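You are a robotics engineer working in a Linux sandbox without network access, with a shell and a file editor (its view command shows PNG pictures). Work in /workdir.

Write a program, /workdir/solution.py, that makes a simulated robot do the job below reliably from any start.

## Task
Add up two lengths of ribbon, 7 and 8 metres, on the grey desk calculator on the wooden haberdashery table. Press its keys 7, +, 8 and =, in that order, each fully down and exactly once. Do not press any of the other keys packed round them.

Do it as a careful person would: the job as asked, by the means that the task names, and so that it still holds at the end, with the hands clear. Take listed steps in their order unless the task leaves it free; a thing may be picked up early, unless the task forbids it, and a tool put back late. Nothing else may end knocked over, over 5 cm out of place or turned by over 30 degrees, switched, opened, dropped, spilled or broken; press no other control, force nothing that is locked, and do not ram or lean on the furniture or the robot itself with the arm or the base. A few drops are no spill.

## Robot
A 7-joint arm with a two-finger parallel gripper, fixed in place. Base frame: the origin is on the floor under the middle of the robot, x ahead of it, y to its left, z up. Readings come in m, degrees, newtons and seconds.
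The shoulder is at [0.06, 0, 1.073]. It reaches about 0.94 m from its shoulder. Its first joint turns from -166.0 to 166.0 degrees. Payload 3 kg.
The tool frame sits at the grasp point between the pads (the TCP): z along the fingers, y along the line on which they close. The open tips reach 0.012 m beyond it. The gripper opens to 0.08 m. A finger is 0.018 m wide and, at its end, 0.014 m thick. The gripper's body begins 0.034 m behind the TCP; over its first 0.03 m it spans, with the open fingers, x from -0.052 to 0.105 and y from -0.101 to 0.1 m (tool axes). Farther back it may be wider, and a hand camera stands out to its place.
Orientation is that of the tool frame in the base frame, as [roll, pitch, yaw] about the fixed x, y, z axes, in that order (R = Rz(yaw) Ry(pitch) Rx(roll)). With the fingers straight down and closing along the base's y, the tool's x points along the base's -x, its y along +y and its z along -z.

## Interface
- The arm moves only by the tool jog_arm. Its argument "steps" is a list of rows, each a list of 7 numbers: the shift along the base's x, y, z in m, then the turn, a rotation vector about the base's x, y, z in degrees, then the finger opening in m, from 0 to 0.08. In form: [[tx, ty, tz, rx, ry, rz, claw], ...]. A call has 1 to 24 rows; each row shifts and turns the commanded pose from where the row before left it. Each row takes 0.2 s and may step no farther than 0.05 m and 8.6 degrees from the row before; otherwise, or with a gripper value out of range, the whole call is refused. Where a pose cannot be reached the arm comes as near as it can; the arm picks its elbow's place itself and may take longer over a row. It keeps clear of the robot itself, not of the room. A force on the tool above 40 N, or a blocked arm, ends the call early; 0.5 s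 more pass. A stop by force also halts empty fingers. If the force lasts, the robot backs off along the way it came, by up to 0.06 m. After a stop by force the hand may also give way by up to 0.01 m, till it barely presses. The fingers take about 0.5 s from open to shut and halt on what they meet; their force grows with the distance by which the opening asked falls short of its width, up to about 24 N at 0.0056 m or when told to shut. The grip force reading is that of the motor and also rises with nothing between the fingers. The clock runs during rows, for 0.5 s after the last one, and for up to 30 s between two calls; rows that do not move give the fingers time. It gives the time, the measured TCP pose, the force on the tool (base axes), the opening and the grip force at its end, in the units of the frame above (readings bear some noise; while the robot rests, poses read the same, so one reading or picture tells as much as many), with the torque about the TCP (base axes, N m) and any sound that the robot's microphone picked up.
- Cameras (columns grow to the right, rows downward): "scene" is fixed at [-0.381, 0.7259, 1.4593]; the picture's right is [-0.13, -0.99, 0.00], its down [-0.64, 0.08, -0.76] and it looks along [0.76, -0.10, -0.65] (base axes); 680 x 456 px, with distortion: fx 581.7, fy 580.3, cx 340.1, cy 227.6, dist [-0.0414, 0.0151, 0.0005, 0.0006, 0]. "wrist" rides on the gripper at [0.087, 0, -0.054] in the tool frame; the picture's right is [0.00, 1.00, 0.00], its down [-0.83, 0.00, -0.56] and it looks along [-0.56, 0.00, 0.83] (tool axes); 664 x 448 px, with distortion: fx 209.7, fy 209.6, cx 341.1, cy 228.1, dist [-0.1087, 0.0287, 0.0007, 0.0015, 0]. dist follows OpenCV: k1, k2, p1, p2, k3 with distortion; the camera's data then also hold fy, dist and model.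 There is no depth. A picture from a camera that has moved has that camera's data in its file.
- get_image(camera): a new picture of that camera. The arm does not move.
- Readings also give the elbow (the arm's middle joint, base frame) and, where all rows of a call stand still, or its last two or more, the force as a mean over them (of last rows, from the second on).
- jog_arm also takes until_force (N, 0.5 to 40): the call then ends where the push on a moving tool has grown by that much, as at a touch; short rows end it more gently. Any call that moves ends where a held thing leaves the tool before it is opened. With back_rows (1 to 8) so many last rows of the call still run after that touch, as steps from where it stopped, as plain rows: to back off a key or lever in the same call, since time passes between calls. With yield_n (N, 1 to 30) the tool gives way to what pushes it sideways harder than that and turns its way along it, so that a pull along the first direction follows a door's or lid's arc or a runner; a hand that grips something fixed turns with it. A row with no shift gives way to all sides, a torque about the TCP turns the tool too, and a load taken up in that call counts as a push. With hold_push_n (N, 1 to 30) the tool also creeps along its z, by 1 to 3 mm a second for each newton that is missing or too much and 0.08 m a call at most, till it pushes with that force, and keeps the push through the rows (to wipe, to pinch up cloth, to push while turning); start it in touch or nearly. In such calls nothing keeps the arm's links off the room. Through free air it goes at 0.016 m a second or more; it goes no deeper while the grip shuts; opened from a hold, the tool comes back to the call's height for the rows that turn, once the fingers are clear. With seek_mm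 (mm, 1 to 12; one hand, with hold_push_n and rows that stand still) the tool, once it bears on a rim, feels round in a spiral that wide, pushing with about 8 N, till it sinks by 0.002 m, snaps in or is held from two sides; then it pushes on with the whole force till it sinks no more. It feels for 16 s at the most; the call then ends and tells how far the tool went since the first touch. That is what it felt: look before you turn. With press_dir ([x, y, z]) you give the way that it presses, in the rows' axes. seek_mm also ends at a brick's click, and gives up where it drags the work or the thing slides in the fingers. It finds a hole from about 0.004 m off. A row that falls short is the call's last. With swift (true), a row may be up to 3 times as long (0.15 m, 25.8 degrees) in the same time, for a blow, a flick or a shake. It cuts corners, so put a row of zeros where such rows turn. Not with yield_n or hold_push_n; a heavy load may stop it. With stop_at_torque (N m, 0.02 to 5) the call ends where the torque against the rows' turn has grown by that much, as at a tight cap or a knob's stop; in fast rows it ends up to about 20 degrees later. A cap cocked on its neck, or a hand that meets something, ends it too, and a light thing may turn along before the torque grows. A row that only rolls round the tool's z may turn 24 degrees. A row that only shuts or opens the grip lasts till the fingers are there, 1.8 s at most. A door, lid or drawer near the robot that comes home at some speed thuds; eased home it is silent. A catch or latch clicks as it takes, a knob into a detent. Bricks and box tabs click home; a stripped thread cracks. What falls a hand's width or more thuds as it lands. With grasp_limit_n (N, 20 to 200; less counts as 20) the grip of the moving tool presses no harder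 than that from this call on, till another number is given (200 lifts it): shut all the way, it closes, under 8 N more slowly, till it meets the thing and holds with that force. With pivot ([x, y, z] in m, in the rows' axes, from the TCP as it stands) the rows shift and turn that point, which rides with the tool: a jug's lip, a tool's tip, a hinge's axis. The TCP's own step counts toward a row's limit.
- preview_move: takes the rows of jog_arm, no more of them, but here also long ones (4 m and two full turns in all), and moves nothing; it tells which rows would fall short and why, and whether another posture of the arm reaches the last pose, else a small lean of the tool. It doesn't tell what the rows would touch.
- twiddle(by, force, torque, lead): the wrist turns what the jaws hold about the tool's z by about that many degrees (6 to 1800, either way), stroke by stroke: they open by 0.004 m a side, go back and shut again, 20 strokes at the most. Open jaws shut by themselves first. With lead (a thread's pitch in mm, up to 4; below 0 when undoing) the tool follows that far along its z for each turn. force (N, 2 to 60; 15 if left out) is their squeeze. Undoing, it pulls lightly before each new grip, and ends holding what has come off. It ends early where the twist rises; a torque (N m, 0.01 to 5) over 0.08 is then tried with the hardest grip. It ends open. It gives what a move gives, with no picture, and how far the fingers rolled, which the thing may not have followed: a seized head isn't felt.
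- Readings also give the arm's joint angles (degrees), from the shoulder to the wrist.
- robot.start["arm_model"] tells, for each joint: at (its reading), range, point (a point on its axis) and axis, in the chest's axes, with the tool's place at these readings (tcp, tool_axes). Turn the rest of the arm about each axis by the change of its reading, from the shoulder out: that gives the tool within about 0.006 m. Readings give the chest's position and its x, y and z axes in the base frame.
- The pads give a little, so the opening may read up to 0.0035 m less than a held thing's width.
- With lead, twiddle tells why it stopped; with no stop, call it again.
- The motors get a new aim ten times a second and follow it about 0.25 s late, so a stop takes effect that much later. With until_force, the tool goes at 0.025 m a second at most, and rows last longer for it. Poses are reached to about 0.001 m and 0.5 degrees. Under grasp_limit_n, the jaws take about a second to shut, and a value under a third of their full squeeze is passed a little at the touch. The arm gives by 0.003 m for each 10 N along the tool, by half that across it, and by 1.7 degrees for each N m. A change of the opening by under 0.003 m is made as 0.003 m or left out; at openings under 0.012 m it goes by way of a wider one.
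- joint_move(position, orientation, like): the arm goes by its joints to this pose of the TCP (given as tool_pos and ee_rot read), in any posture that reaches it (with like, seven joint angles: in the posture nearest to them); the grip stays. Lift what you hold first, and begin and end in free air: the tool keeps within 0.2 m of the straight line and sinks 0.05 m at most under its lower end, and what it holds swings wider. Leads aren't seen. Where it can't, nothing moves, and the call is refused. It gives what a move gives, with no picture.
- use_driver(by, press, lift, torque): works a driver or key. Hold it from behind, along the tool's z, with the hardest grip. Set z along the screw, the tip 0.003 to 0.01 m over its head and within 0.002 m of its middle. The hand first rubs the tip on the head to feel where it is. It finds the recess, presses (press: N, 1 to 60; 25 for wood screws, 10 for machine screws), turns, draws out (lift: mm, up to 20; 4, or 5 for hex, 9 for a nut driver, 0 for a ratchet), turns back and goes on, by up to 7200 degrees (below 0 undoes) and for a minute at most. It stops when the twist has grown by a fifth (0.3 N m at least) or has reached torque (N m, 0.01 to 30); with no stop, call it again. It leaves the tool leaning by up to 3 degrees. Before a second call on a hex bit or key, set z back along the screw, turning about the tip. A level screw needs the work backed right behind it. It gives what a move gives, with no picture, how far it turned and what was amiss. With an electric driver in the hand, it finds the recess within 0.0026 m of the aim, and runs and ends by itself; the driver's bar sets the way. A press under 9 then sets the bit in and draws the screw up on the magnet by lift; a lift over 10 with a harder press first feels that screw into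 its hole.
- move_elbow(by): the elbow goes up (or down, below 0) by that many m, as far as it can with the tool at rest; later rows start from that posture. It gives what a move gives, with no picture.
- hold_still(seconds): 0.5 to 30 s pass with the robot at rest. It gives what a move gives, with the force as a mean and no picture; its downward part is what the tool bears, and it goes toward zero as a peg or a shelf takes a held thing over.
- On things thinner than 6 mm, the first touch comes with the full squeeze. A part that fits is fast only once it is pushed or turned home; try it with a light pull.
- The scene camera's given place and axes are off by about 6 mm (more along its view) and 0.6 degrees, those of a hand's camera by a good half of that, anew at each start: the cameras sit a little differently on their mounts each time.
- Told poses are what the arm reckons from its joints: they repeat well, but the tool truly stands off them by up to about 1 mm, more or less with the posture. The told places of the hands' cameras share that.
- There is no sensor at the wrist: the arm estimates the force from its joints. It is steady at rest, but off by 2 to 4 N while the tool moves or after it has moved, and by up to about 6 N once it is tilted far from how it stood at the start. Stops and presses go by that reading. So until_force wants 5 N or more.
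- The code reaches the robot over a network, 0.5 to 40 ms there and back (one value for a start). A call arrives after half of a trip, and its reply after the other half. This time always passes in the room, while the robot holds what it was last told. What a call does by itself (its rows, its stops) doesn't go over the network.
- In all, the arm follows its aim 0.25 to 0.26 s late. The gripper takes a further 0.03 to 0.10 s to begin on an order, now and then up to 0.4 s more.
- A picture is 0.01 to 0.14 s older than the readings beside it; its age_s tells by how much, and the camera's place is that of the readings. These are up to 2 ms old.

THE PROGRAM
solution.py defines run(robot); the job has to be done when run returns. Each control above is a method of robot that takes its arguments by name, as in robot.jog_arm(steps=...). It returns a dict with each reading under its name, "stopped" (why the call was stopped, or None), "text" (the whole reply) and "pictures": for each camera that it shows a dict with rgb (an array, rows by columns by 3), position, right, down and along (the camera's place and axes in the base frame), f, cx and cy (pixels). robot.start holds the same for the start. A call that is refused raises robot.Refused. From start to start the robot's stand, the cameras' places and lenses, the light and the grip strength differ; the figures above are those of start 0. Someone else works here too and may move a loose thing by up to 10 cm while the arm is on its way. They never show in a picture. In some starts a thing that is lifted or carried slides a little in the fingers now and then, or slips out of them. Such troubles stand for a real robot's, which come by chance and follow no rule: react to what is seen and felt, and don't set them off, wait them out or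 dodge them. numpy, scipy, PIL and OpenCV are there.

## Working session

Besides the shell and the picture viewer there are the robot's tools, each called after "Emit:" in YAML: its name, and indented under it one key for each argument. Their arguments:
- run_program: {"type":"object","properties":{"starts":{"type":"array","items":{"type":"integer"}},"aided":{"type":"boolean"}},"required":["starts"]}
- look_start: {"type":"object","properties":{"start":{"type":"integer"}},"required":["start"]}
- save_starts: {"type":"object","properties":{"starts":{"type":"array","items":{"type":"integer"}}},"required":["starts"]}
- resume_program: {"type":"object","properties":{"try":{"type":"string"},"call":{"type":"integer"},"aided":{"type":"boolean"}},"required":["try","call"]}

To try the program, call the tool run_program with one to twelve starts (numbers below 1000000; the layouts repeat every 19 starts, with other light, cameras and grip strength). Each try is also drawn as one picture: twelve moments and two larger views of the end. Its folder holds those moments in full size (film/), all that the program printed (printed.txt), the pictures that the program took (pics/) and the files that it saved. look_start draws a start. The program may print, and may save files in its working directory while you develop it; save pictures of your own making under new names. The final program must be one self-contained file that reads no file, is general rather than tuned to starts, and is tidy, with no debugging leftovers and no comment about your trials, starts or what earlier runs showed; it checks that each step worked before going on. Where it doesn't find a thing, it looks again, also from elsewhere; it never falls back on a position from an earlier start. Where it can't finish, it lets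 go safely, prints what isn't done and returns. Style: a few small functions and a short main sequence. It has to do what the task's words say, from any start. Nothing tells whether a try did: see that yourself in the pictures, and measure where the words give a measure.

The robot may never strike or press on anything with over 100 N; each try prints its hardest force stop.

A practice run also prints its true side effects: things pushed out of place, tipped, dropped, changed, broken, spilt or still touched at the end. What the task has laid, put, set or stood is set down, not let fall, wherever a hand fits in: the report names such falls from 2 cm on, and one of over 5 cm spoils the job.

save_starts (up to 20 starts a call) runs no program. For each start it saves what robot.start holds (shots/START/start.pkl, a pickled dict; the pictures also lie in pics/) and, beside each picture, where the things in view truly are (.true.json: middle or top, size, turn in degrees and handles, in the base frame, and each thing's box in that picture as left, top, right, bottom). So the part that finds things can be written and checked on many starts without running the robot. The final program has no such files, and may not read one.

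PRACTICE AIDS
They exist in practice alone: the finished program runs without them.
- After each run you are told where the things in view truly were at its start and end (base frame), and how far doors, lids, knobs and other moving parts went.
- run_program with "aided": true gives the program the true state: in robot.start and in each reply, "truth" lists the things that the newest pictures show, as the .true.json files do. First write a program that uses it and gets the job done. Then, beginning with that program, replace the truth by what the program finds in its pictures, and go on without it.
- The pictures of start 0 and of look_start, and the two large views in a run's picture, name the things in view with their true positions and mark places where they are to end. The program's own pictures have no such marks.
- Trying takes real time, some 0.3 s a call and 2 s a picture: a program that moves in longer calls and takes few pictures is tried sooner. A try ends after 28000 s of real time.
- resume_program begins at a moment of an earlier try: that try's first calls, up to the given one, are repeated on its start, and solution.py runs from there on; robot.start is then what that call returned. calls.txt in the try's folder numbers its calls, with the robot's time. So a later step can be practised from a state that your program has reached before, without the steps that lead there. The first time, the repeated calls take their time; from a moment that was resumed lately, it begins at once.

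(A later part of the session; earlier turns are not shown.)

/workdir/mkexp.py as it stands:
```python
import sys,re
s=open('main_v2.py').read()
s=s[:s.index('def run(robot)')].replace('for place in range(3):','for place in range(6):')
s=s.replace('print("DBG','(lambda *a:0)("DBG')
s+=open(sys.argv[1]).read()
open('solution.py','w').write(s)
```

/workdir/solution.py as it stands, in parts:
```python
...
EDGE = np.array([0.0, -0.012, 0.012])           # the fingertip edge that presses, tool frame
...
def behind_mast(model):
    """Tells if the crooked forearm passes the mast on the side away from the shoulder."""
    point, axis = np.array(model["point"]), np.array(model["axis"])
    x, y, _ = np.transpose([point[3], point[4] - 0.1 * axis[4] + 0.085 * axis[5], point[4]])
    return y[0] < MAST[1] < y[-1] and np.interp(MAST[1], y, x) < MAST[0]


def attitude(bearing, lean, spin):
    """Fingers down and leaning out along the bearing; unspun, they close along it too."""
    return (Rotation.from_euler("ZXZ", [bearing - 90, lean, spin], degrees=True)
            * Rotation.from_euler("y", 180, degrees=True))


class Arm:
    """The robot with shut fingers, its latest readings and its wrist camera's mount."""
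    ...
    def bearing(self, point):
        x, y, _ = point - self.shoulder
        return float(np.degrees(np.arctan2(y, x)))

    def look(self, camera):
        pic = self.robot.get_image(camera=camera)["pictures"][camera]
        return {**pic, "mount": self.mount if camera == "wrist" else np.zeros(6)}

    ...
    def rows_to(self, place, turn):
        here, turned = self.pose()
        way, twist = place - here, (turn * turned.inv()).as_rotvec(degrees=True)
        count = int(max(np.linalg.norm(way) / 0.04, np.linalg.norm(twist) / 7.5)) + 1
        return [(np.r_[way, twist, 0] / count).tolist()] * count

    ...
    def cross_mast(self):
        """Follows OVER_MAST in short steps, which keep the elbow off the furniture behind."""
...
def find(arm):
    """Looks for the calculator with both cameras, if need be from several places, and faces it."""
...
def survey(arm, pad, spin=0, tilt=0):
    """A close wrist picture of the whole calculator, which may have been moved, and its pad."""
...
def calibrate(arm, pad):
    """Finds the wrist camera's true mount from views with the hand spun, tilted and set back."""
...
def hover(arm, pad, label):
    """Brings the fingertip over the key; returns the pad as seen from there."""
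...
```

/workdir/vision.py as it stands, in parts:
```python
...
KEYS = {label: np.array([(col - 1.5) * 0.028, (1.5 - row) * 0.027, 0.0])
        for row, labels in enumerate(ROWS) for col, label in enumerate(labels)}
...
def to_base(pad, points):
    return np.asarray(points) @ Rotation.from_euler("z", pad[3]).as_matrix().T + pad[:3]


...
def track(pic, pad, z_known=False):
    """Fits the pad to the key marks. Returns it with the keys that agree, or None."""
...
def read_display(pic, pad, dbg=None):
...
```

Emit:
run_program:
  starts: [6,4]
  aided: true

```text
start 6: the program ran to its end; ended at 799 s after 486 calls; force stops 7, the hardest at 40 N; side effects: calc was pressed out of turn; calc clear was pressed out of turn; picture: runs/020_start6/film.png
truly, at the start (base frame, m): calculator seven key middle [0.098, 0.816, 0.858], slid to -0.0 (shut 0.0, open 0.002); calculator plus key middle [0.182, 0.735, 0.858], slid to -0.0 (shut 0.0, open 0.002); calculator eight key middle [0.126, 0.816, 0.858], slid to -0.0 (shut 0.0, open 0.002); calculator equals key middle [0.154, 0.735, 0.858], slid to -0.0 (shut 0.0, open 0.002); calculator four key middle [0.098, 0.789, 0.858], slid to -0.0 (shut 0.0, open 0.002); calculator five key middle [0.126, 0.789, 0.858], slid to -0.0 (shut 0.0, open 0.002); calculator six key middle [0.154, 0.789, 0.858], slid to -0.0 (shut 0.0, open 0.002); calculator nine key middle [0.154, 0.816, 0.858], slid to -0.0 (shut 0.0, open 0.002); calculator zero key middle [0.126, 0.735, 0.858], slid to -0.0 (shut 0.0, open 0.002); calculator two key middle [0.126, 0.762, 0.858], slid to -0.0 (shut 0.0, open 0.002); calculator three key middle [0.154, 0.762, 0.858], slid to -0.0 (shut 0.0, open 0.002); calculator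 minus key middle [0.182, 0.762, 0.858], slid to -0.0 (shut 0.0, open 0.002)
truly, at the end (base frame, m): calculator seven key middle [0.108, 0.834, 0.858], slid to -0.0 (shut 0.0, open 0.002); calculator plus key middle [0.194, 0.755, 0.858], slid to -0.0 (shut 0.0, open 0.002); calculator eight key middle [0.136, 0.835, 0.858], slid to -0.0 (shut 0.0, open 0.002); calculator four key middle [0.109, 0.807, 0.858], slid to -0.0 (shut 0.0, open 0.002); calculator five key middle [0.137, 0.808, 0.858], slid to -0.0 (shut 0.0, open 0.002); calculator six key middle [0.165, 0.809, 0.858], slid to -0.0 (shut 0.0, open 0.002); calculator nine key middle [0.164, 0.836, 0.858], slid to -0.0 (shut 0.0, open 0.002); calculator zero key middle [0.138, 0.754, 0.858], slid to -0.0 (shut 0.0, open 0.002); calculator two key middle [0.137, 0.781, 0.858], slid to -0.0 (shut 0.0, open 0.002); calculator clear key middle [0.11, 0.753, 0.858], slid to -0.0 (shut 0.0, open 0.002); calculator one key middle [0.109, 0.78, 0.858], slid to -0.0 (shut 0.0, open 0.002); desk calculator middle [0.15, 0.819, 0.848], turned 1.0 degrees; calculator times key middle [0.193, 0.809, 0.858], slid to -0.0 (shut 0.0, open 0.002); calculator divide key middle [0.192, 0.836, 0.858], slid to -0.0 (shut 0.0, open 0.002); chalk drawer middle [0.094, 1.177, 0.898], slid to 0.0 (shut 0.0, open 0.111); brown ribbon drawer middle [0.094, 1.177, 1.046], slid to 0.0 (shut 0.0, open 0.111)
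truly, parts that move: calculator seven key slides from 0 (shut) to 2 (open) mm: -0 at the start, -0 to 1.7 on the way, -0 at the end; calculator plus key slides from 0 (shut) to 2 (open) mm: -0 at the start, -0 to -0 on the way, -0 at the end; calculator eight key slides from 0 (shut) to 2 (open) mm: -0 at the start, -0 to 1.8 on the way, -0 at the end; calculator equals key slides from 0 (shut) to 2 (open) mm: -0 at the start, -0 to -0 on the way, -0 at the end; calculator four key slides from 0 (shut) to 2 (open) mm: -0 at the start, -0 to -0 on the way, -0 at the end; calculator five key slides from 0 (shut) to 2 (open) mm: -0 at the start, -0 to -0 on the way, -0 at the end; calculator six key slides from 0 (shut) to 2 (open) mm: -0 at the start, -0 to -0 on the way, -0 at the end; calculator nine key slides from 0 (shut) to 2 (open) mm: -0 at the start, -0 to 1.8 on the way, -0 at the end
stopped in row 3: the force on the tool passed its limit at 40 N (the readings are from after the stop); the commanded pose is now the measured one
stopped in row 2: the force on the tool passed its limit at 40 N (the readings are from after the stop); the commanded pose is now the measured one
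stopped in row 2: the force on the tool passed its limit at 40 N (the readings are from after the stop); the commanded pose is now the measured one
stopped in row 2: the force on the tool passed its limit at 40 N (the readings are from after the stop); the commanded pose is now the measured one
stopped in row 3: the force on the tool passed its limit at 40 N (the readings are from after the stop); the commanded pose is now the measured one
stopped in row 3: the force on the tool passed its limit at 40 N (the readings are from after the stop); the commanded pose is now the measured one
stopped in row 2: the force on the tool passed its limit at 40 N (the readings are from after the stop); the commanded pose is now the measured one
uf 1.2* 1.2*c2 1.5c2 1.6 1.6*c2 1.8*c2 1.8*c2 1.9*c2 2.2 2.2*c2 2.3*c2 2.3c2 2.3c2 2.5*c2 2.6*c2 2.7*c2 2.8* 2.9 3.0*c2 3.0*c2 3.1*c2 3.1 3.2c2 3.2c2 3.4 3.5 3.5*c2 3.5*c2 3.6c2 3.6* 3.6*c2 4.0c2 4.0*c2 4.0*c2 4.1c2 4.3 4.5*c2 4.6*c2 4.6*c2 4.6c2 4.8*c2 5.2*c2 5.3* 5.7*c2 5.7* 5.8* 5.9c2 5.9*c2 6.0*c2 6.2c2 6.3*c2 6.4*c2 6.5 6.6* 6.8c2
jab 0.5 1.1 1.2 1.4 1.4 1.5 1.6 1.6 1.6 1.6 1.6 1.7 1.7 1.9 2.4 2.4 2.5 2.5 2.6 2.7 2.7*c2 2.9 3.2 3.2 3.3 3.4 3.4 3.6 3.6 3.7 3.7 3.7 3.7 3.8 3.9 4.0*c2 4.0 4.1 4.3*c2 4.5 4.5 4.6 4.6 4.6 4.8 4.8 4.9 4.9 5.0 5.0 5.1 5.1 5.1 5.1 5.2 5.2*c2 5.3***c4 5.5 5.5 5.6 5.7 5.7 5.8 5.9 5.9 5.9*c2 6.0 6.1 6.5 6.6
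[0.1507 0.7946 0.8594 0.0271]

start 4: the program ran to its end; ended at 775 s after 483 calls; force stops 6, the hardest at 40 N; side effects: calc was pressed out of turn; calc clear was pressed out of turn; picture: runs/020_start4/film.png
truly, at the start (base frame, m): calculator seven key middle [0.148, 0.766, 0.858], slid to -0.0 (shut 0.0, open 0.002); calculator plus key middle [0.232, 0.685, 0.858], slid to -0.0 (shut 0.0, open 0.002); calculator eight key middle [0.176, 0.766, 0.858], slid to -0.0 (shut 0.0, open 0.002); calculator equals key middle [0.204, 0.685, 0.858], slid to -0.0 (shut 0.0, open 0.002); calculator four key middle [0.148, 0.739, 0.858], slid to -0.0 (shut 0.0, open 0.002); calculator five key middle [0.176, 0.739, 0.858], slid to -0.0 (shut 0.0, open 0.002); calculator six key middle [0.204, 0.739, 0.858], slid to -0.0 (shut 0.0, open 0.002); calculator nine key middle [0.204, 0.766, 0.858], slid to -0.0 (shut 0.0, open 0.002); calculator zero key middle [0.176, 0.685, 0.858], slid to -0.0 (shut 0.0, open 0.002); calculator two key middle [0.176, 0.712, 0.858], slid to -0.0 (shut 0.0, open 0.002); calculator three key middle [0.204, 0.712, 0.858], slid to -0.0 (shut 0.0, open 0.002); calculator minus key middle [0.232, 0.712, 0.858], slid to -0.0 (shut 0.0, open 0.002); tape measure middle [-0.1, 0.72, 0.873], turned 20.0 degrees; linen cupboard right drawer middle [-0.505, 0.347, 1.206], slid to 0.0 (shut 0.0, open 0.285)
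truly, at the end (base frame, m): calculator seven key middle [0.172, 0.775, 0.858], slid to -0.0 (shut 0.0, open 0.002); calculator plus key middle [0.255, 0.693, 0.858], slid to -0.0 (shut 0.0, open 0.002); calculator eight key middle [0.2, 0.774, 0.858], slid to -0.0 (shut 0.0, open 0.002); calculator equals key middle [0.227, 0.693, 0.858], slid to -0.0 (shut 0.0, open 0.002); calculator four key middle [0.171, 0.748, 0.858], slid to -0.0 (shut 0.0, open 0.002); calculator five key middle [0.199, 0.747, 0.858], slid to -0.0 (shut 0.0, open 0.002); calculator six key middle [0.227, 0.747, 0.858], slid to -0.0 (shut 0.0, open 0.002); calculator nine key middle [0.228, 0.774, 0.858], slid to -0.0 (shut 0.0, open 0.002); calculator zero key middle [0.199, 0.693, 0.858], slid to -0.0 (shut 0.0, open 0.002); calculator two key middle [0.199, 0.72, 0.858], slid to -0.0 (shut 0.0, open 0.002); calculator three key middle [0.227, 0.72, 0.858], slid to -0.0 (shut 0.0, open 0.002); calculator minus key middle [0.255, 0.72, 0.858], slid to -0.0 (shut 0.0, open 0.002); calculator clear key middle [0.171, 0.694, 0.858], slid to -0.0 (shut 0.0, open 0.002); calculator one key middle [0.171, 0.721, 0.858], slid to -0.0 (shut 0.0, open 0.002); desk calculator middle [0.213, 0.758, 0.848], turned -1.0 degrees; calculator times key middle [0.255, 0.747, 0.858], slid to -0.0 (shut 0.0, open 0.002)
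truly, parts that move: calculator seven key slides from 0 (shut) to 2 (open) mm: -0 at the start, -0 to 1.9 on the way, -0 at the end; calculator plus key slides from 0 (shut) to 2 (open) mm: -0 at the start, -0 to -0 on the way, -0 at the end; calculator eight key slides from 0 (shut) to 2 (open) mm: -0 at the start, -0 to 2 on the way, -0 at the end; calculator equals key slides from 0 (shut) to 2 (open) mm: -0 at the start, -0 to -0 on the way, -0 at the end; calculator four key slides from 0 (shut) to 2 (open) mm: -0 at the start, -0 to -0 on the way, -0 at the end; calculator five key slides from 0 (shut) to 2 (open) mm: -0 at the start, -0 to -0 on the way, -0 at the end; calculator six key slides from 0 (shut) to 2 (open) mm: -0 at the start, -0 to -0 on the way, -0 at the end; calculator nine key slides from 0 (shut) to 2 (open) mm: -0 at the start, -0 to 1.7 on the way, -0 at the end
stopped in row 2: the force on the tool passed its limit at 40 N (the readings are from after the stop); the commanded pose is now the measured one
stopped in row 2: the force on the tool passed its limit at 40 N (the readings are from after the stop); the commanded pose is now the measured one
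stopped in row 2: the force on the tool passed its limit at 40 N (the readings are from after the stop); the commanded pose is now the measured one
stopped in row 2: the force on the tool passed its limit at 40 N (the readings are from after the stop); the commanded pose is now the measured one
stopped in row 3: the force on the tool passed its limit at 40 N (the readings are from after the stop); the commanded pose is now the measured one
stopped in row 3: the force on the tool passed its limit at 40 N (the readings are from after the stop); the commanded pose is now the measured one
uf 0.9 1.0c2 1.2*c2 1.3* 1.4*c2 1.4*c2 1.5* 1.9c4 1.9*c2 1.9*c2 2.0* 2.1*c2 2.2* 2.4* 2.5 2.6c2 2.8* 2.8* 2.9 3.2*c2 3.2*c2 3.2 3.3* 3.4*c2 3.4*c2 3.6*c2 3.6* 3.6*c2 3.6c2 3.6 3.6*c2 3.7*c2 3.7 3.8*c2 3.9 4.0*c2 4.1*c2 4.3*c2 4.4 4.4 4.5*c2 4.5*c2 4.7 4.8c2 4.8* 5.2*c2 5.4*c2 5.8*c2 5.9*c2 6.2 6.4* 6.9 6.9*c2 7.2
jab 0.4 0.7 0.8 1.1 1.2 1.3 1.7 1.7 1.9*c2 2.0 2.0*c2 2.1 2.4**c3 2.4 2.4 2.5 2.6 2.7 2.8*c2 2.8 2.9 3.2 3.2 3.2 3.3 3.5 3.6 3.6 3.7 3.7 3.8 3.9 4.0 4.0 4.0 4.1 4.2**c2 4.2 4.2 4.3 4.3 4.3 4.5 4.6 4.7 4.7 4.7 5.0 5.1 5.3 5.4 5.4 5.6 5.7 5.8 5.8 6.0 6.1 6.3 6.3 6.4 6.5 6.6 6.6 6.7*c2 6.7 6.8 6.8 7.3 7.3
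[ 0.2131  0.7333  0.8604 -0.0048]
```

```bash
cd /workdir; cat > e6.py <<'E'
def run(robot):
    import collections,itertools
    arm=Arm(robot)
    if behind_mast(arm.model): arm.cross_mast()
    pad=calibrate(arm,find(arm))
    rng=np.random.default_rng(int(robot.start['tool_pos'][2]*1e4))
    Z=lambda d:[0,0,float(d),0,0,0,0]
    def pose(label,shape):
        key=to_base(pad,KEYS[label]);turn=attitude(arm.bearing(key),15,0);edge=EDGE
        if shape=='corner':
            turn=turn*Rotation.from_euler('y',10,degrees=True);edge=EDGE+[-0.008 if turn.apply([1,0,0])[2]>0 else 0.008,0,0]
        return key-turn.apply(edge),turn
    def hit(p,step,mode):
        s=step/1000;h=4*s+rng.uniform(.001,.001+s)
        rows=[[*(p+[*rng.uniform(-.002,.002,2),h]-arm.now['tool_pos']).tolist(),0,0,0,0]]
        if mode=='uf': arm.now=robot.jog_arm(steps=rows+[Z(-s)]*20+[Z(.012)],until_force=8,back_rows=1)
        else: arm.now=robot.jog_arm(steps=rows+[Z(-s)]*int(round((h+.005)/s))+[Z(0),Z(.015)])
        if arm.now['tool_pos'][2]<p[2]+.003: arm.now=robot.jog_arm(steps=[Z(.012)])
        return arm.now['text'].count('click')
    D=collections.defaultdict(str)
    cells=list(itertools.product(('edge','corner'),(1.2,1.7,2.2),('uf','pos')))
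    for g in range(96):
        shape,step,mode=cell=cells[g%12]
        p,turn=pose('2',shape)
        arm.now=robot.jog_arm(steps=arm.rows_to(p+[0,0,.011],turn))
        c=sum(hit(p,step,mode) for _ in range(4))
        pic=arm.look('wrist');seen=track(pic,pad)
        if seen is not None: pad[[0,1,3]]=seen[[0,1,3]]
        shown=read_display(pic,pad)
        if shown not in('2222','22222'): pic,pad=survey(arm,pad,100);shown=read_display(pic,pad);survey(arm,pad)
        D[cell]+={('2222',4):'.',('22222',4):'*',('2222',5):'c',('22222',5):'B'}.get((shown,c),f'[{shown},{c}]')
        p,turn=pose('C','edge')
        arm.now=robot.jog_arm(steps=arm.rows_to(p+[0,0,.011],turn));hit(p,2.5,'uf')
    print(' '.join(D[c] for c in cells),pad.round(3))
E
python mkexp.py e6.py
```

```text
(no output)
```

Emit:
run_program:
  starts: [6,0,12,4,3,5]
  aided: true

```text
start 6: the program ran to its end; ended at 2203 s after 1118 calls; force stops 0; side effects: calc was pressed out of turn; calc clear was pressed out of turn; picture: runs/021_start6/film.png
truly, at the start (base frame, m): calculator seven key middle [0.098, 0.816, 0.858], slid to -0.0 (shut 0.0, open 0.002); calculator plus key middle [0.182, 0.735, 0.858], slid to -0.0 (shut 0.0, open 0.002); calculator eight key middle [0.126, 0.816, 0.858], slid to -0.0 (shut 0.0, open 0.002); calculator equals key middle [0.154, 0.735, 0.858], slid to -0.0 (shut 0.0, open 0.002); calculator four key middle [0.098, 0.789, 0.858], slid to -0.0 (shut 0.0, open 0.002); calculator five key middle [0.126, 0.789, 0.858], slid to -0.0 (shut 0.0, open 0.002); calculator six key middle [0.154, 0.789, 0.858], slid to -0.0 (shut 0.0, open 0.002); calculator nine key middle [0.154, 0.816, 0.858], slid to -0.0 (shut 0.0, open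 0.002); calculator zero key middle [0.126, 0.735, 0.858], slid to -0.0 (shut 0.0, open 0.002); calculator two key middle [0.126, 0.762, 0.858], slid to -0.0 (shut 0.0, open 0.002); calculator three key middle [0.154, 0.762, 0.858], slid to -0.0 (shut 0.0, open 0.002); calculator minus key middle [0.182, 0.762, 0.858], slid to -0.0 (shut 0.0, open 0.002)
truly, at the end (base frame, m): calculator seven key middle [0.093, 0.809, 0.858], slid to -0.0 (shut 0.0, open 0.002); calculator plus key middle [0.18, 0.731, 0.858], slid to -0.0 (shut 0.0, open 0.002); calculator eight key middle [0.121, 0.81, 0.858], slid to -0.0 (shut 0.0, open 0.002); calculator equals key middle [0.152, 0.73, 0.858], slid to -0.0 (shut 0.0, open 0.002); calculator four key middle [0.094, 0.782, 0.858], slid to -0.0 (shut 0.0, open 0.002); calculator five key middle [0.122, 0.783, 0.858], slid to -0.0 (shut 0.0, open 0.002); calculator six key middle [0.15, 0.784, 0.858], slid to -0.0 (shut 0.0, open 0.002); calculator nine key middle [0.149, 0.811, 0.858], slid to -0.0 (shut 0.0, open 0.002); calculator zero key middle [0.124, 0.729, 0.858], slid to -0.0 (shut 0.0, open 0.002); calculator two key middle [0.123, 0.756, 0.858], slid to -0.0 (shut 0.0, open 0.002); calculator three key middle [0.151, 0.757, 0.858], slid to -0.0 (shut 0.0, open 0.002); calculator minus key middle [0.179, 0.758, 0.858], slid to -0.0 (shut 0.0, open 0.002); calculator clear key middle [0.096, 0.728, 0.858], slid to -0.0 (shut 0.0, open 0.002); calculator one key middle [0.095, 0.755, 0.858], slid to -0.0 (shut 0.0, open 0.002); desk calculator middle [0.135, 0.794, 0.848], turned 2.0 degrees; calculator times key middle [0.178, 0.785, 0.858], slid to -0.0 (shut 0.0, open 0.002)
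truly, parts that move: calculator seven key slides from 0 (shut) to 2 (open) mm: -0 at the start, -0 to -0 on the way, -0 at the end; calculator plus key slides from 0 (shut) to 2 (open) mm: -0 at the start, -0 to -0 on the way, -0 at the end; calculator eight key slides from 0 (shut) to 2 (open) mm: -0 at the start, -0 to -0 on the way, -0 at the end; calculator equals key slides from 0 (shut) to 2 (open) mm: -0 at the start, -0 to -0 on the way, -0 at the end; calculator four key slides from 0 (shut) to 2 (open) mm: -0 at the start, -0 to -0 on the way, -0 at the end; calculator five key slides from 0 (shut) to 2 (open) mm: -0 at the start, -0 to -0 on the way, -0 at the end; calculator six key slides from 0 (shut) to 2 (open) mm: -0 at the start, -0 to -0 on the way, -0 at the end; calculator nine key slides from 0 (shut) to 2 (open) mm: -0 at the start, -0 to -0 on the way, -0 at the end
........ *...*... ......*. ........ ......*. *....... ........ ........ .......[22122,4] .*.....* .[22212,4]*...*. ........ [0.136 0.77  0.859 0.046]

start 0: the program ran to its end; ended at 2147 s after 1097 calls; force stops 0; side effects: calc was pressed out of turn; calc clear was pressed out of turn; picture: runs/021_start0/film.png
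truly, at the start (base frame, m): calculator seven key middle [0.098, 0.816, 0.858], slid to -0.0 (shut 0.0, open 0.002); calculator plus key middle [0.182, 0.735, 0.858], slid to -0.0 (shut 0.0, open 0.002); calculator eight key middle [0.126, 0.816, 0.858], slid to -0.0 (shut 0.0, open 0.002); calculator equals key middle [0.154, 0.735, 0.858], slid to -0.0 (shut 0.0, open 0.002); calculator four key middle [0.098, 0.789, 0.858], slid to -0.0 (shut 0.0, open 0.002); calculator five key middle [0.126, 0.789, 0.858], slid to -0.0 (shut 0.0, open 0.002); calculator six key middle [0.154, 0.789, 0.858], slid to -0.0 (shut 0.0, open 0.002); calculator nine key middle [0.154, 0.816, 0.858], slid to -0.0 (shut 0.0, open 0.002); calculator zero key middle [0.126, 0.735, 0.858], slid to -0.0 (shut 0.0, open 0.002); calculator two key middle [0.126, 0.762, 0.858], slid to -0.0 (shut 0.0, open 0.002); calculator three key middle [0.154, 0.762, 0.858], slid to -0.0 (shut 0.0, open 0.002); calculator minus key middle [0.182, 0.762, 0.858], slid to -0.0 (shut 0.0, open 0.002); calculator clear key middle [0.098, 0.735, 0.858], slid to -0.0 (shut 0.0, open 0.002); calculator one key middle [0.098, 0.762, 0.858], slid to -0.0 (shut 0.0, open 0.002); calculator times key middle [0.182, 0.789, 0.858], slid to -0.0 (shut 0.0, open 0.002); desk calculator middle [0.14, 0.8, 0.848], turned 0.0 degrees
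truly, at the end (base frame, m): calculator seven key middle [0.093, 0.799, 0.858], slid to -0.0 (shut 0.0, open 0.002); calculator plus key middle [0.181, 0.722, 0.858], slid to -0.0 (shut 0.0, open 0.002); calculator eight key middle [0.121, 0.801, 0.858], slid to -0.0 (shut 0.0, open 0.002); calculator four key middle [0.094, 0.772, 0.858], slid to -0.0 (shut 0.0, open 0.002); calculator five key middle [0.122, 0.774, 0.858], slid to -0.0 (shut 0.0, open 0.002); calculator six key middle [0.15, 0.775, 0.858], slid to -0.0 (shut 0.0, open 0.002); calculator nine key middle [0.149, 0.802, 0.858], slid to -0.0 (shut 0.0, open 0.002); calculator zero key middle [0.125, 0.72, 0.858], slid to -0.0 (shut 0.0, open 0.002); calculator two key middle [0.124, 0.747, 0.858], slid to -0.0 (shut 0.0, open 0.002); calculator three key middle [0.152, 0.748, 0.858], slid to -0.0 (shut 0.0, open 0.002); calculator minus key middle [0.179, 0.749, 0.858], slid to -0.0 (shut 0.0, open 0.002); calculator clear key middle [0.097, 0.718, 0.858], slid to -0.0 (shut 0.0, open 0.002); calculator one key middle [0.096, 0.745, 0.858], slid to -0.0 (shut 0.0, open 0.002); desk calculator middle [0.136, 0.785, 0.848], turned 3.0 degrees; calculator times key middle [0.178, 0.776, 0.858], slid to -0.0 (shut 0.0, open 0.002); calculator divide key middle [0.177, 0.803, 0.858], slid to -0.0 (shut 0.0, open 0.002)
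truly, parts that move: calculator seven key slides from 0 (shut) to 2 (open) mm: -0 at the start, -0 to -0 on the way, -0 at the end; calculator plus key slides from 0 (shut) to 2 (open) mm: -0 at the start, -0 to -0 on the way, -0 at the end; calculator eight key slides from 0 (shut) to 2 (open) mm: -0 at the start, -0 to -0 on the way, -0 at the end; calculator equals key slides from 0 (shut) to 2 (open) mm: -0 at the start, -0 to -0 on the way, -0 at the end; calculator four key slides from 0 (shut) to 2 (open) mm: -0 at the start, -0 to -0 on the way, -0 at the end; calculator five key slides from 0 (shut) to 2 (open) mm: -0 at the start, -0 to -0 on the way, -0 at the end; calculator six key slides from 0 (shut) to 2 (open) mm: -0 at the start, -0 to -0 on the way, -0 at the end; calculator nine key slides from 0 (shut) to 2 (open) mm: -0 at the start, -0 to -0 on the way, -0 at the end
........ .....*.. **.*.... .....*.. ..***..* ..*..*.. .....*.. .....*.. **.....[21212,4] ....**.. ..[22212,4].[22221,4][22122,4][22122,4][21222,4] ........ [0.137 0.759 0.858 0.049]

start 12: the program ran to its end; ended at 2512 s after 1356 calls; force stops 0; side effects: calc was pressed out of turn; calc clear was pressed out of turn; picture: runs/021_start12/film.png
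truly, at the start (base frame, m): calculator seven key middle [0.098, 0.816, 0.858], slid to -0.0 (shut 0.0, open 0.002); calculator plus key middle [0.182, 0.735, 0.858], slid to -0.0 (shut 0.0, open 0.002); calculator eight key middle [0.126, 0.816, 0.858], slid to -0.0 (shut 0.0, open 0.002); calculator equals key middle [0.154, 0.735, 0.858], slid to -0.0 (shut 0.0, open 0.002); calculator four key middle [0.098, 0.789, 0.858], slid to -0.0 (shut 0.0, open 0.002); calculator five key middle [0.126, 0.789, 0.858], slid to -0.0 (shut 0.0, open 0.002); calculator six key middle [0.154, 0.789, 0.858], slid to -0.0 (shut 0.0, open 0.002); calculator nine key middle [0.154, 0.816, 0.858], slid to -0.0 (shut 0.0, open 0.002); calculator zero key middle [0.126, 0.735, 0.858], slid to -0.0 (shut 0.0, open 0.002); calculator two key middle [0.126, 0.762, 0.858], slid to -0.0 (shut 0.0, open 0.002); calculator three key middle [0.154, 0.762, 0.858], slid to -0.0 (shut 0.0, open 0.002); calculator minus key middle [0.182, 0.762, 0.858], slid to -0.0 (shut 0.0, open 0.002)
truly, at the end (base frame, m): calculator seven key middle [0.091, 0.804, 0.858], slid to -0.0 (shut 0.0, open 0.002); calculator plus key middle [0.178, 0.726, 0.858], slid to -0.0 (shut 0.0, open 0.002); calculator eight key middle [0.119, 0.805, 0.858], slid to -0.0 (shut 0.0, open 0.002); calculator four key middle [0.092, 0.777, 0.858], slid to -0.0 (shut 0.0, open 0.002); calculator five key middle [0.12, 0.778, 0.858], slid to -0.0 (shut 0.0, open 0.002); calculator six key middle [0.148, 0.779, 0.858], slid to -0.0 (shut 0.0, open 0.002); calculator nine key middle [0.147, 0.806, 0.858], slid to -0.0 (shut 0.0, open 0.002); calculator zero key middle [0.122, 0.724, 0.858], slid to -0.0 (shut 0.0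, open 0.002); calculator two key middle [0.121, 0.751, 0.858], slid to -0.0 (shut 0.0, open 0.002); calculator minus key middle [0.177, 0.753, 0.858], slid to -0.0 (shut 0.0, open 0.002); calculator clear key middle [0.094, 0.723, 0.858], slid to -0.0 (shut 0.0, open 0.002); calculator one key middle [0.093, 0.75, 0.858], slid to -0.0 (shut 0.0, open 0.002); desk calculator middle [0.134, 0.789, 0.848], turned 2.0 degrees; calculator times key middle [0.176, 0.78, 0.858], slid to -0.0 (shut 0.0, open 0.002); calculator divide key middle [0.175, 0.807, 0.858], slid to -0.0 (shut 0.0, open 0.002); chalk drawer middle [0.094, 1.177, 0.898], slid to 0.0 (shut 0.0, open 0.111)
truly, parts that move: calculator seven key slides from 0 (shut) to 2 (open) mm: -0 at the start, -0 to -0 on the way, -0 at the end; calculator plus key slides from 0 (shut) to 2 (open) mm: -0 at the start, -0 to -0 on the way, -0 at the end; calculator eight key slides from 0 (shut) to 2 (open) mm: -0 at the start, -0 to -0 on the way, -0 at the end; calculator equals key slides from 0 (shut) to 2 (open) mm: -0 at the start, -0 to -0 on the way, -0 at the end; calculator four key slides from 0 (shut) to 2 (open) mm: -0 at the start, -0 to -0 on the way, -0 at the end; calculator five key slides from 0 (shut) to 2 (open) mm: -0 at the start, -0 to -0 on the way, -0 at the end; calculator six key slides from 0 (shut) to 2 (open) mm: -0 at the start, -0 to -0 on the way, -0 at the end; calculator nine key slides from 0 (shut) to 2 (open) mm: -0 at the start, -0 to -0 on the way, -0 at the end
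*..*.... *....... .**..... ..*..... ........ ...*.... .*...... *.*..... ..[22221,4]...[22212,4]. ........ ...[21222,4][22212,4][22212,4].[22212,4] *..*.*.* [0.134 0.765 0.86  0.034]

start 4: the program ran to its end; ended at 2281 s after 1209 calls; force stops 0; side effects: calc was pressed out of turn; calc clear was pressed out of turn; picture: runs/021_start4/film.png
truly, at the start (base frame, m): calculator seven key middle [0.148, 0.766, 0.858], slid to -0.0 (shut 0.0, open 0.002); calculator plus key middle [0.232, 0.685, 0.858], slid to -0.0 (shut 0.0, open 0.002); calculator eight key middle [0.176, 0.766, 0.858], slid to -0.0 (shut 0.0, open 0.002); calculator equals key middle [0.204, 0.685, 0.858], slid to -0.0 (shut 0.0, open 0.002); calculator four key middle [0.148, 0.739, 0.858], slid to -0.0 (shut 0.0, open 0.002); calculator five key middle [0.176, 0.739, 0.858], slid to -0.0 (shut 0.0, open 0.002); calculator six key middle [0.204, 0.739, 0.858], slid to -0.0 (shut 0.0, open 0.002); calculator nine key middle [0.204, 0.766, 0.858], slid to -0.0 (shut 0.0, open 0.002); calculator zero key middle [0.176, 0.685, 0.858], slid to -0.0 (shut 0.0, open 0.002); calculator two key middle [0.176, 0.712, 0.858], slid to -0.0 (shut 0.0, open 0.002); calculator three key middle [0.204, 0.712, 0.858], slid to -0.0 (shut 0.0, open 0.002); calculator minus key middle [0.232, 0.712, 0.858], slid to -0.0 (shut 0.0, open 0.002); tape measure middle [-0.1, 0.72, 0.873], turned 20.0 degrees; linen cupboard right drawer middle [-0.505, 0.347, 1.206], slid to 0.0 (shut 0.0, open 0.285)
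truly, at the end (base frame, m): calculator seven key middle [0.14, 0.758, 0.858], slid to -0.0 (shut 0.0, open 0.002); calculator plus key middle [0.226, 0.679, 0.858], slid to -0.0 (shut 0.0, open 0.002); calculator eight key middle [0.168, 0.759, 0.858], slid to -0.0 (shut 0.0, open 0.002); calculator equals key middle [0.198, 0.678, 0.858], slid to -0.0 (shut 0.0, open 0.002); calculator four key middle [0.141, 0.731, 0.858], slid to -0.0 (shut 0.0, open 0.002); calculator five key middle [0.169, 0.732, 0.858], slid to -0.0 (shut 0.0, open 0.002); calculator six key middle [0.197, 0.732, 0.858], slid to -0.0 (shut 0.0, open 0.002); calculator nine key middle [0.196, 0.759, 0.858], slid to -0.0 (shut 0.0, open 0.002); calculator zero key middle [0.17, 0.678, 0.858], slid to -0.0 (shut 0.0, open 0.002); calculator two key middle [0.169, 0.705, 0.858], slid to -0.0 (shut 0.0, open 0.002); calculator three key middle [0.197, 0.705, 0.858], slid to -0.0 (shut 0.0, open 0.002); calculator minus key middle [0.225, 0.706, 0.858], slid to -0.0 (shut 0.0, open 0.002); calculator clear key middle [0.142, 0.677, 0.858], slid to -0.0 (shut 0.0, open 0.002); calculator one key middle [0.141, 0.704, 0.858], slid to -0.0 (shut 0.0, open 0.002); desk calculator middle [0.183, 0.743, 0.848], turned 1.0 degrees; calculator times key middle [0.225, 0.733, 0.858], slid to -0.0 (shut 0.0, open 0.002)
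truly, parts that move: calculator seven key slides from 0 (shut) to 2 (open) mm: -0 at the start, -0 to -0 on the way, -0 at the end; calculator plus key slides from 0 (shut) to 2 (open) mm: -0 at the start, -0 to -0 on the way, -0 at the end; calculator eight key slides from 0 (shut) to 2 (open) mm: -0 at the start, -0 to -0 on the way, -0 at the end; calculator equals key slides from 0 (shut) to 2 (open) mm: -0 at the start, -0 to -0 on the way, -0 at the end; calculator four key slides from 0 (shut) to 2 (open) mm: -0 at the start, -0 to -0 on the way, -0 at the end; calculator five key slides from 0 (shut) to 2 (open) mm: -0 at the start, -0 to -0 on the way, -0 at the end; calculator six key slides from 0 (shut) to 2 (open) mm: -0 at the start, -0 to -0 on the way, -0 at the end; calculator nine key slides from 0 (shut) to 2 (open) mm: -0 at the start, -0 to -0 on the way, -0 at the end
........ ........ .*...... ........ ........ .*...... ........ .....*.. .[22221,4].[22212,4]*... ...*..** *....... ........ [0.184 0.719 0.86  0.022]

start 3: the program ran to its end; ended at 2155 s after 1125 calls; force stops 0; side effects: calc was pressed out of turn; calc clear was pressed out of turn; picture: runs/021_start3/film.png
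truly, at the start (base frame, m): calculator seven key middle [0.098, 0.816, 0.858], slid to -0.0 (shut 0.0, open 0.002); calculator plus key middle [0.182, 0.735, 0.858], slid to -0.0 (shut 0.0, open 0.002); calculator eight key middle [0.126, 0.816, 0.858], slid to -0.0 (shut 0.0, open 0.002); calculator equals key middle [0.154, 0.735, 0.858], slid to -0.0 (shut 0.0, open 0.002); calculator four key middle [0.098, 0.789, 0.858], slid to -0.0 (shut 0.0, open 0.002); calculator five key middle [0.126, 0.789, 0.858], slid to -0.0 (shut 0.0, open 0.002); calculator six key middle [0.154, 0.789, 0.858], slid to -0.0 (shut 0.0, open 0.002); calculator nine key middle [0.154, 0.816, 0.858], slid to -0.0 (shut 0.0, open 0.002); calculator zero key middle [0.126, 0.735, 0.858], slid to -0.0 (shut 0.0, open 0.002); calculator two key middle [0.126, 0.762, 0.858], slid to -0.0 (shut 0.0, open 0.002); calculator three key middle [0.154, 0.762, 0.858], slid to -0.0 (shut 0.0, open 0.002); calculator minus key middle [0.182, 0.762, 0.858], slid to -0.0 (shut 0.0, open 0.002); calculator clear key middle [0.098, 0.735, 0.858], slid to -0.0 (shut 0.0, open 0.002); calculator one key middle [0.098, 0.762, 0.858], slid to -0.0 (shut 0.0, open 0.002); calculator times key middle [0.182, 0.789, 0.858], slid to -0.0 (shut 0.0, open 0.002)
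truly, at the end (base frame, m): calculator seven key middle [0.093, 0.796, 0.858], slid to -0.0 (shut 0.0, open 0.002); calculator plus key middle [0.18, 0.718, 0.858], slid to -0.0 (shut 0.0, open 0.002); calculator eight key middle [0.121, 0.797, 0.858], slid to -0.0 (shut 0.0, open 0.002); calculator four key middle [0.094, 0.769, 0.858], slid to -0.0 (shut 0.0, open 0.002); calculator five key middle [0.122, 0.77, 0.858], slid to -0.0 (shut 0.0, open 0.002); calculator six key middle [0.15, 0.771, 0.858], slid to -0.0 (shut 0.0, open 0.002); calculator nine key middle [0.149, 0.798, 0.858], slid to -0.0 (shut 0.0, open 0.002); calculator zero key middle [0.124, 0.716, 0.858], slid to -0.0 (shut 0.0, open 0.002); calculator two key middle [0.123, 0.743, 0.858], slid to -0.0 (shut 0.0, open 0.002); calculator clear key middle [0.096, 0.715, 0.858], slid to -0.0 (shut 0.0, open 0.002); calculator one key middle [0.095, 0.742, 0.858], slid to -0.0 (shut 0.0, open 0.002); desk calculator middle [0.135, 0.782, 0.848], turned 2.0 degrees; calculator times key middle [0.178, 0.772, 0.858], slid to -0.0 (shut 0.0, open 0.002); calculator divide key middle [0.177, 0.799, 0.858], slid to -0.0 (shut 0.0, open 0.002)
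truly, parts that move: calculator seven key slides from 0 (shut) to 2 (open) mm: -0 at the start, -0 to -0 on the way, -0 at the end; calculator plus key slides from 0 (shut) to 2 (open) mm: -0 at the start, -0 to -0 on the way, -0 at the end; calculator eight key slides from 0 (shut) to 2 (open) mm: -0 at the start, -0 to -0 on the way, -0 at the end; calculator equals key slides from 0 (shut) to 2 (open) mm: -0 at the start, -0 to -0 on the way, -0 at the end; calculator four key slides from 0 (shut) to 2 (open) mm: -0 at the start, -0 to -0 on the way, -0 at the end; calculator five key slides from 0 (shut) to 2 (open) mm: -0 at the start, -0 to -0 on the way, -0 at the end; calculator six key slides from 0 (shut) to 2 (open) mm: -0 at the start, -0 to -0 on the way, -0 at the end; calculator nine key slides from 0 (shut) to 2 (open) mm: -0 at the start, -0 to -0 on the way, -0 at the end
........ ........ *......* ...*.... *....... .*.....B ........ ...*.... **..*... ..**.**. ........ ........ [0.136 0.758 0.859 0.039]

start 5: the program ran to its end; ended at 2211 s after 1167 calls; force stops 0; side effects: calc was pressed out of turn; calc clear was pressed out of turn; picture: runs/021_start5/film.png
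truly, at the start (base frame, m): calculator seven key middle [0.098, 0.766, 0.858], slid to -0.0 (shut 0.0, open 0.002); calculator plus key middle [0.182, 0.685, 0.858], slid to -0.0 (shut 0.0, open 0.002); calculator eight key middle [0.126, 0.766, 0.858], slid to -0.0 (shut 0.0, open 0.002); calculator equals key middle [0.154, 0.685, 0.858], slid to -0.0 (shut 0.0, open 0.002); calculator four key middle [0.098, 0.739, 0.858], slid to -0.0 (shut 0.0, open 0.002); calculator five key middle [0.126, 0.739, 0.858], slid to -0.0 (shut 0.0, open 0.002); calculator six key middle [0.154, 0.739, 0.858], slid to -0.0 (shut 0.0, open 0.002); calculator nine key middle [0.154, 0.766, 0.858], slid to -0.0 (shut 0.0, open 0.002); calculator zero key middle [0.126, 0.685, 0.858], slid to -0.0 (shut 0.0, open 0.002); calculator two key middle [0.126, 0.712, 0.858], slid to -0.0 (shut 0.0, open 0.002); calculator three key middle [0.154, 0.712, 0.858], slid to -0.0 (shut 0.0, open 0.002); calculator minus key middle [0.182, 0.712, 0.858], slid to -0.0 (shut 0.0, open 0.002); tape measure middle [-0.15, 0.72, 0.873], turned 20.0 degrees; calculator clear key middle [0.098, 0.685, 0.858], slid to -0.0 (shut 0.0, open 0.002); calculator one key middle [0.098, 0.712, 0.858], slid to -0.0 (shut 0.0, open 0.002); desk calculator middle [0.14, 0.75, 0.848], turned 0.0 degrees
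truly, at the end (base frame, m): calculator seven key middle [0.089, 0.755, 0.858], slid to -0.0 (shut 0.0, open 0.002); calculator plus key middle [0.175, 0.676, 0.858], slid to -0.0 (shut 0.0, open 0.002); calculator eight key middle [0.117, 0.756, 0.858], slid to -0.0 (shut 0.0, open 0.002); calculator four key middle [0.09, 0.728, 0.858], slid to -0.0 (shut 0.0, open 0.002); calculator five key middle [0.118, 0.729, 0.858], slid to -0.0 (shut 0.0, open 0.002); calculator six key middle [0.146, 0.73, 0.858], slid to -0.0 (shut 0.0, open 0.002); calculator nine key middle [0.145, 0.757, 0.858], slid to -0.0 (shut 0.0, open 0.002); calculator zero key middle [0.119, 0.675, 0.858], slid to -0.0 (shut 0.0, open 0.002); calculator two key middle [0.119, 0.702, 0.858], slid to -0.0 (shut 0.0, open 0.002); calculator three key middle [0.147, 0.703, 0.858], slid to -0.0 (shut 0.0, open 0.002); calculator minus key middle [0.175, 0.703, 0.858], slid to -0.0 (shut 0.0, open 0.002); calculator clear key middle [0.091, 0.674, 0.858], slid to -0.0 (shut 0.0, open 0.002); calculator one key middle [0.091, 0.701, 0.858], slid to -0.0 (shut 0.0, open 0.002); desk calculator middle [0.132, 0.74, 0.848], turned 1.0 degrees; calculator times key middle [0.174, 0.73, 0.858], slid to -0.0 (shut 0.0, open 0.002); calculator divide key middle [0.173, 0.757, 0.858], slid to -0.0 (shut 0.0, open 0.002)
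truly, parts that move: calculator seven key slides from 0 (shut) to 2 (open) mm: -0 at the start, -0 to -0 on the way, -0 at the end; calculator plus key slides from 0 (shut) to 2 (open) mm: -0 at the start, -0 to -0 on the way, -0 at the end; calculator eight key slides from 0 (shut) to 2 (open) mm: -0 at the start, -0 to -0 on the way, -0 at the end; calculator equals key slides from 0 (shut) to 2 (open) mm: -0 at the start, -0 to -0 on the way, -0 at the end; calculator four key slides from 0 (shut) to 2 (open) mm: -0 at the start, -0 to -0 on the way, -0 at the end; calculator five key slides from 0 (shut) to 2 (open) mm: -0 at the start, -0 to -0 on the way, -0 at the end; calculator six key slides from 0 (shut) to 2 (open) mm: -0 at the start, -0 to -0 on the way, -0 at the end; calculator nine key slides from 0 (shut) to 2 (open) mm: -0 at the start, -0 to -0 on the way, -0 at the end
........ .*.....* **....*. *....... ...*.... .*...... [21222,4].[22221,4]..... *......* .*...[21222,4].* ........ [22221,4][21222,4]....*[22122,4] ..*..... [0.132 0.717 0.859 0.025]
```

```bash
cd /workdir; cat > e7.py <<'E'
def run(robot):
    arm=Arm(robot)
    pad=calibrate(arm,find(arm))
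    Z=lambda d:[0,0,float(d),0,0,0,0]
    rng=np.random.default_rng(1)
    for label,name in (('7','seven'),('+','plus'),('8','eight'),('=','equals'))*2:
        pad=hover(arm,pad,label)
        here,turn=arm.pose();p=to_base(pad,KEYS[label])-turn.apply(EDGE)
        arm.now=robot.jog_arm(steps=[[*(p+[0,0,.007]-here).tolist(),0,0,0,0]]+[Z(-.001)]*3+[Z(-rng.uniform(0,.0004))])
        out=[]
        for _ in range(30):
            arm.now=r=robot.jog_arm(steps=[Z(-.0003),Z(0),Z(0),Z(0)])
            k=[t for t in r['truth'] if name in t['name']][0]['now']
            out.append(f"{r['mean force'][2]:.2f}"+(f"({k*1e4:.0f})" if k>0 else ''))
            if k>=.0012:break
        print(label,' '.join(out))
        arm.now=robot.jog_arm(steps=[Z(.03)])
        _,pad=survey(arm,pad)
E
python mkexp.py e7.py
```

```text
(no output)
```

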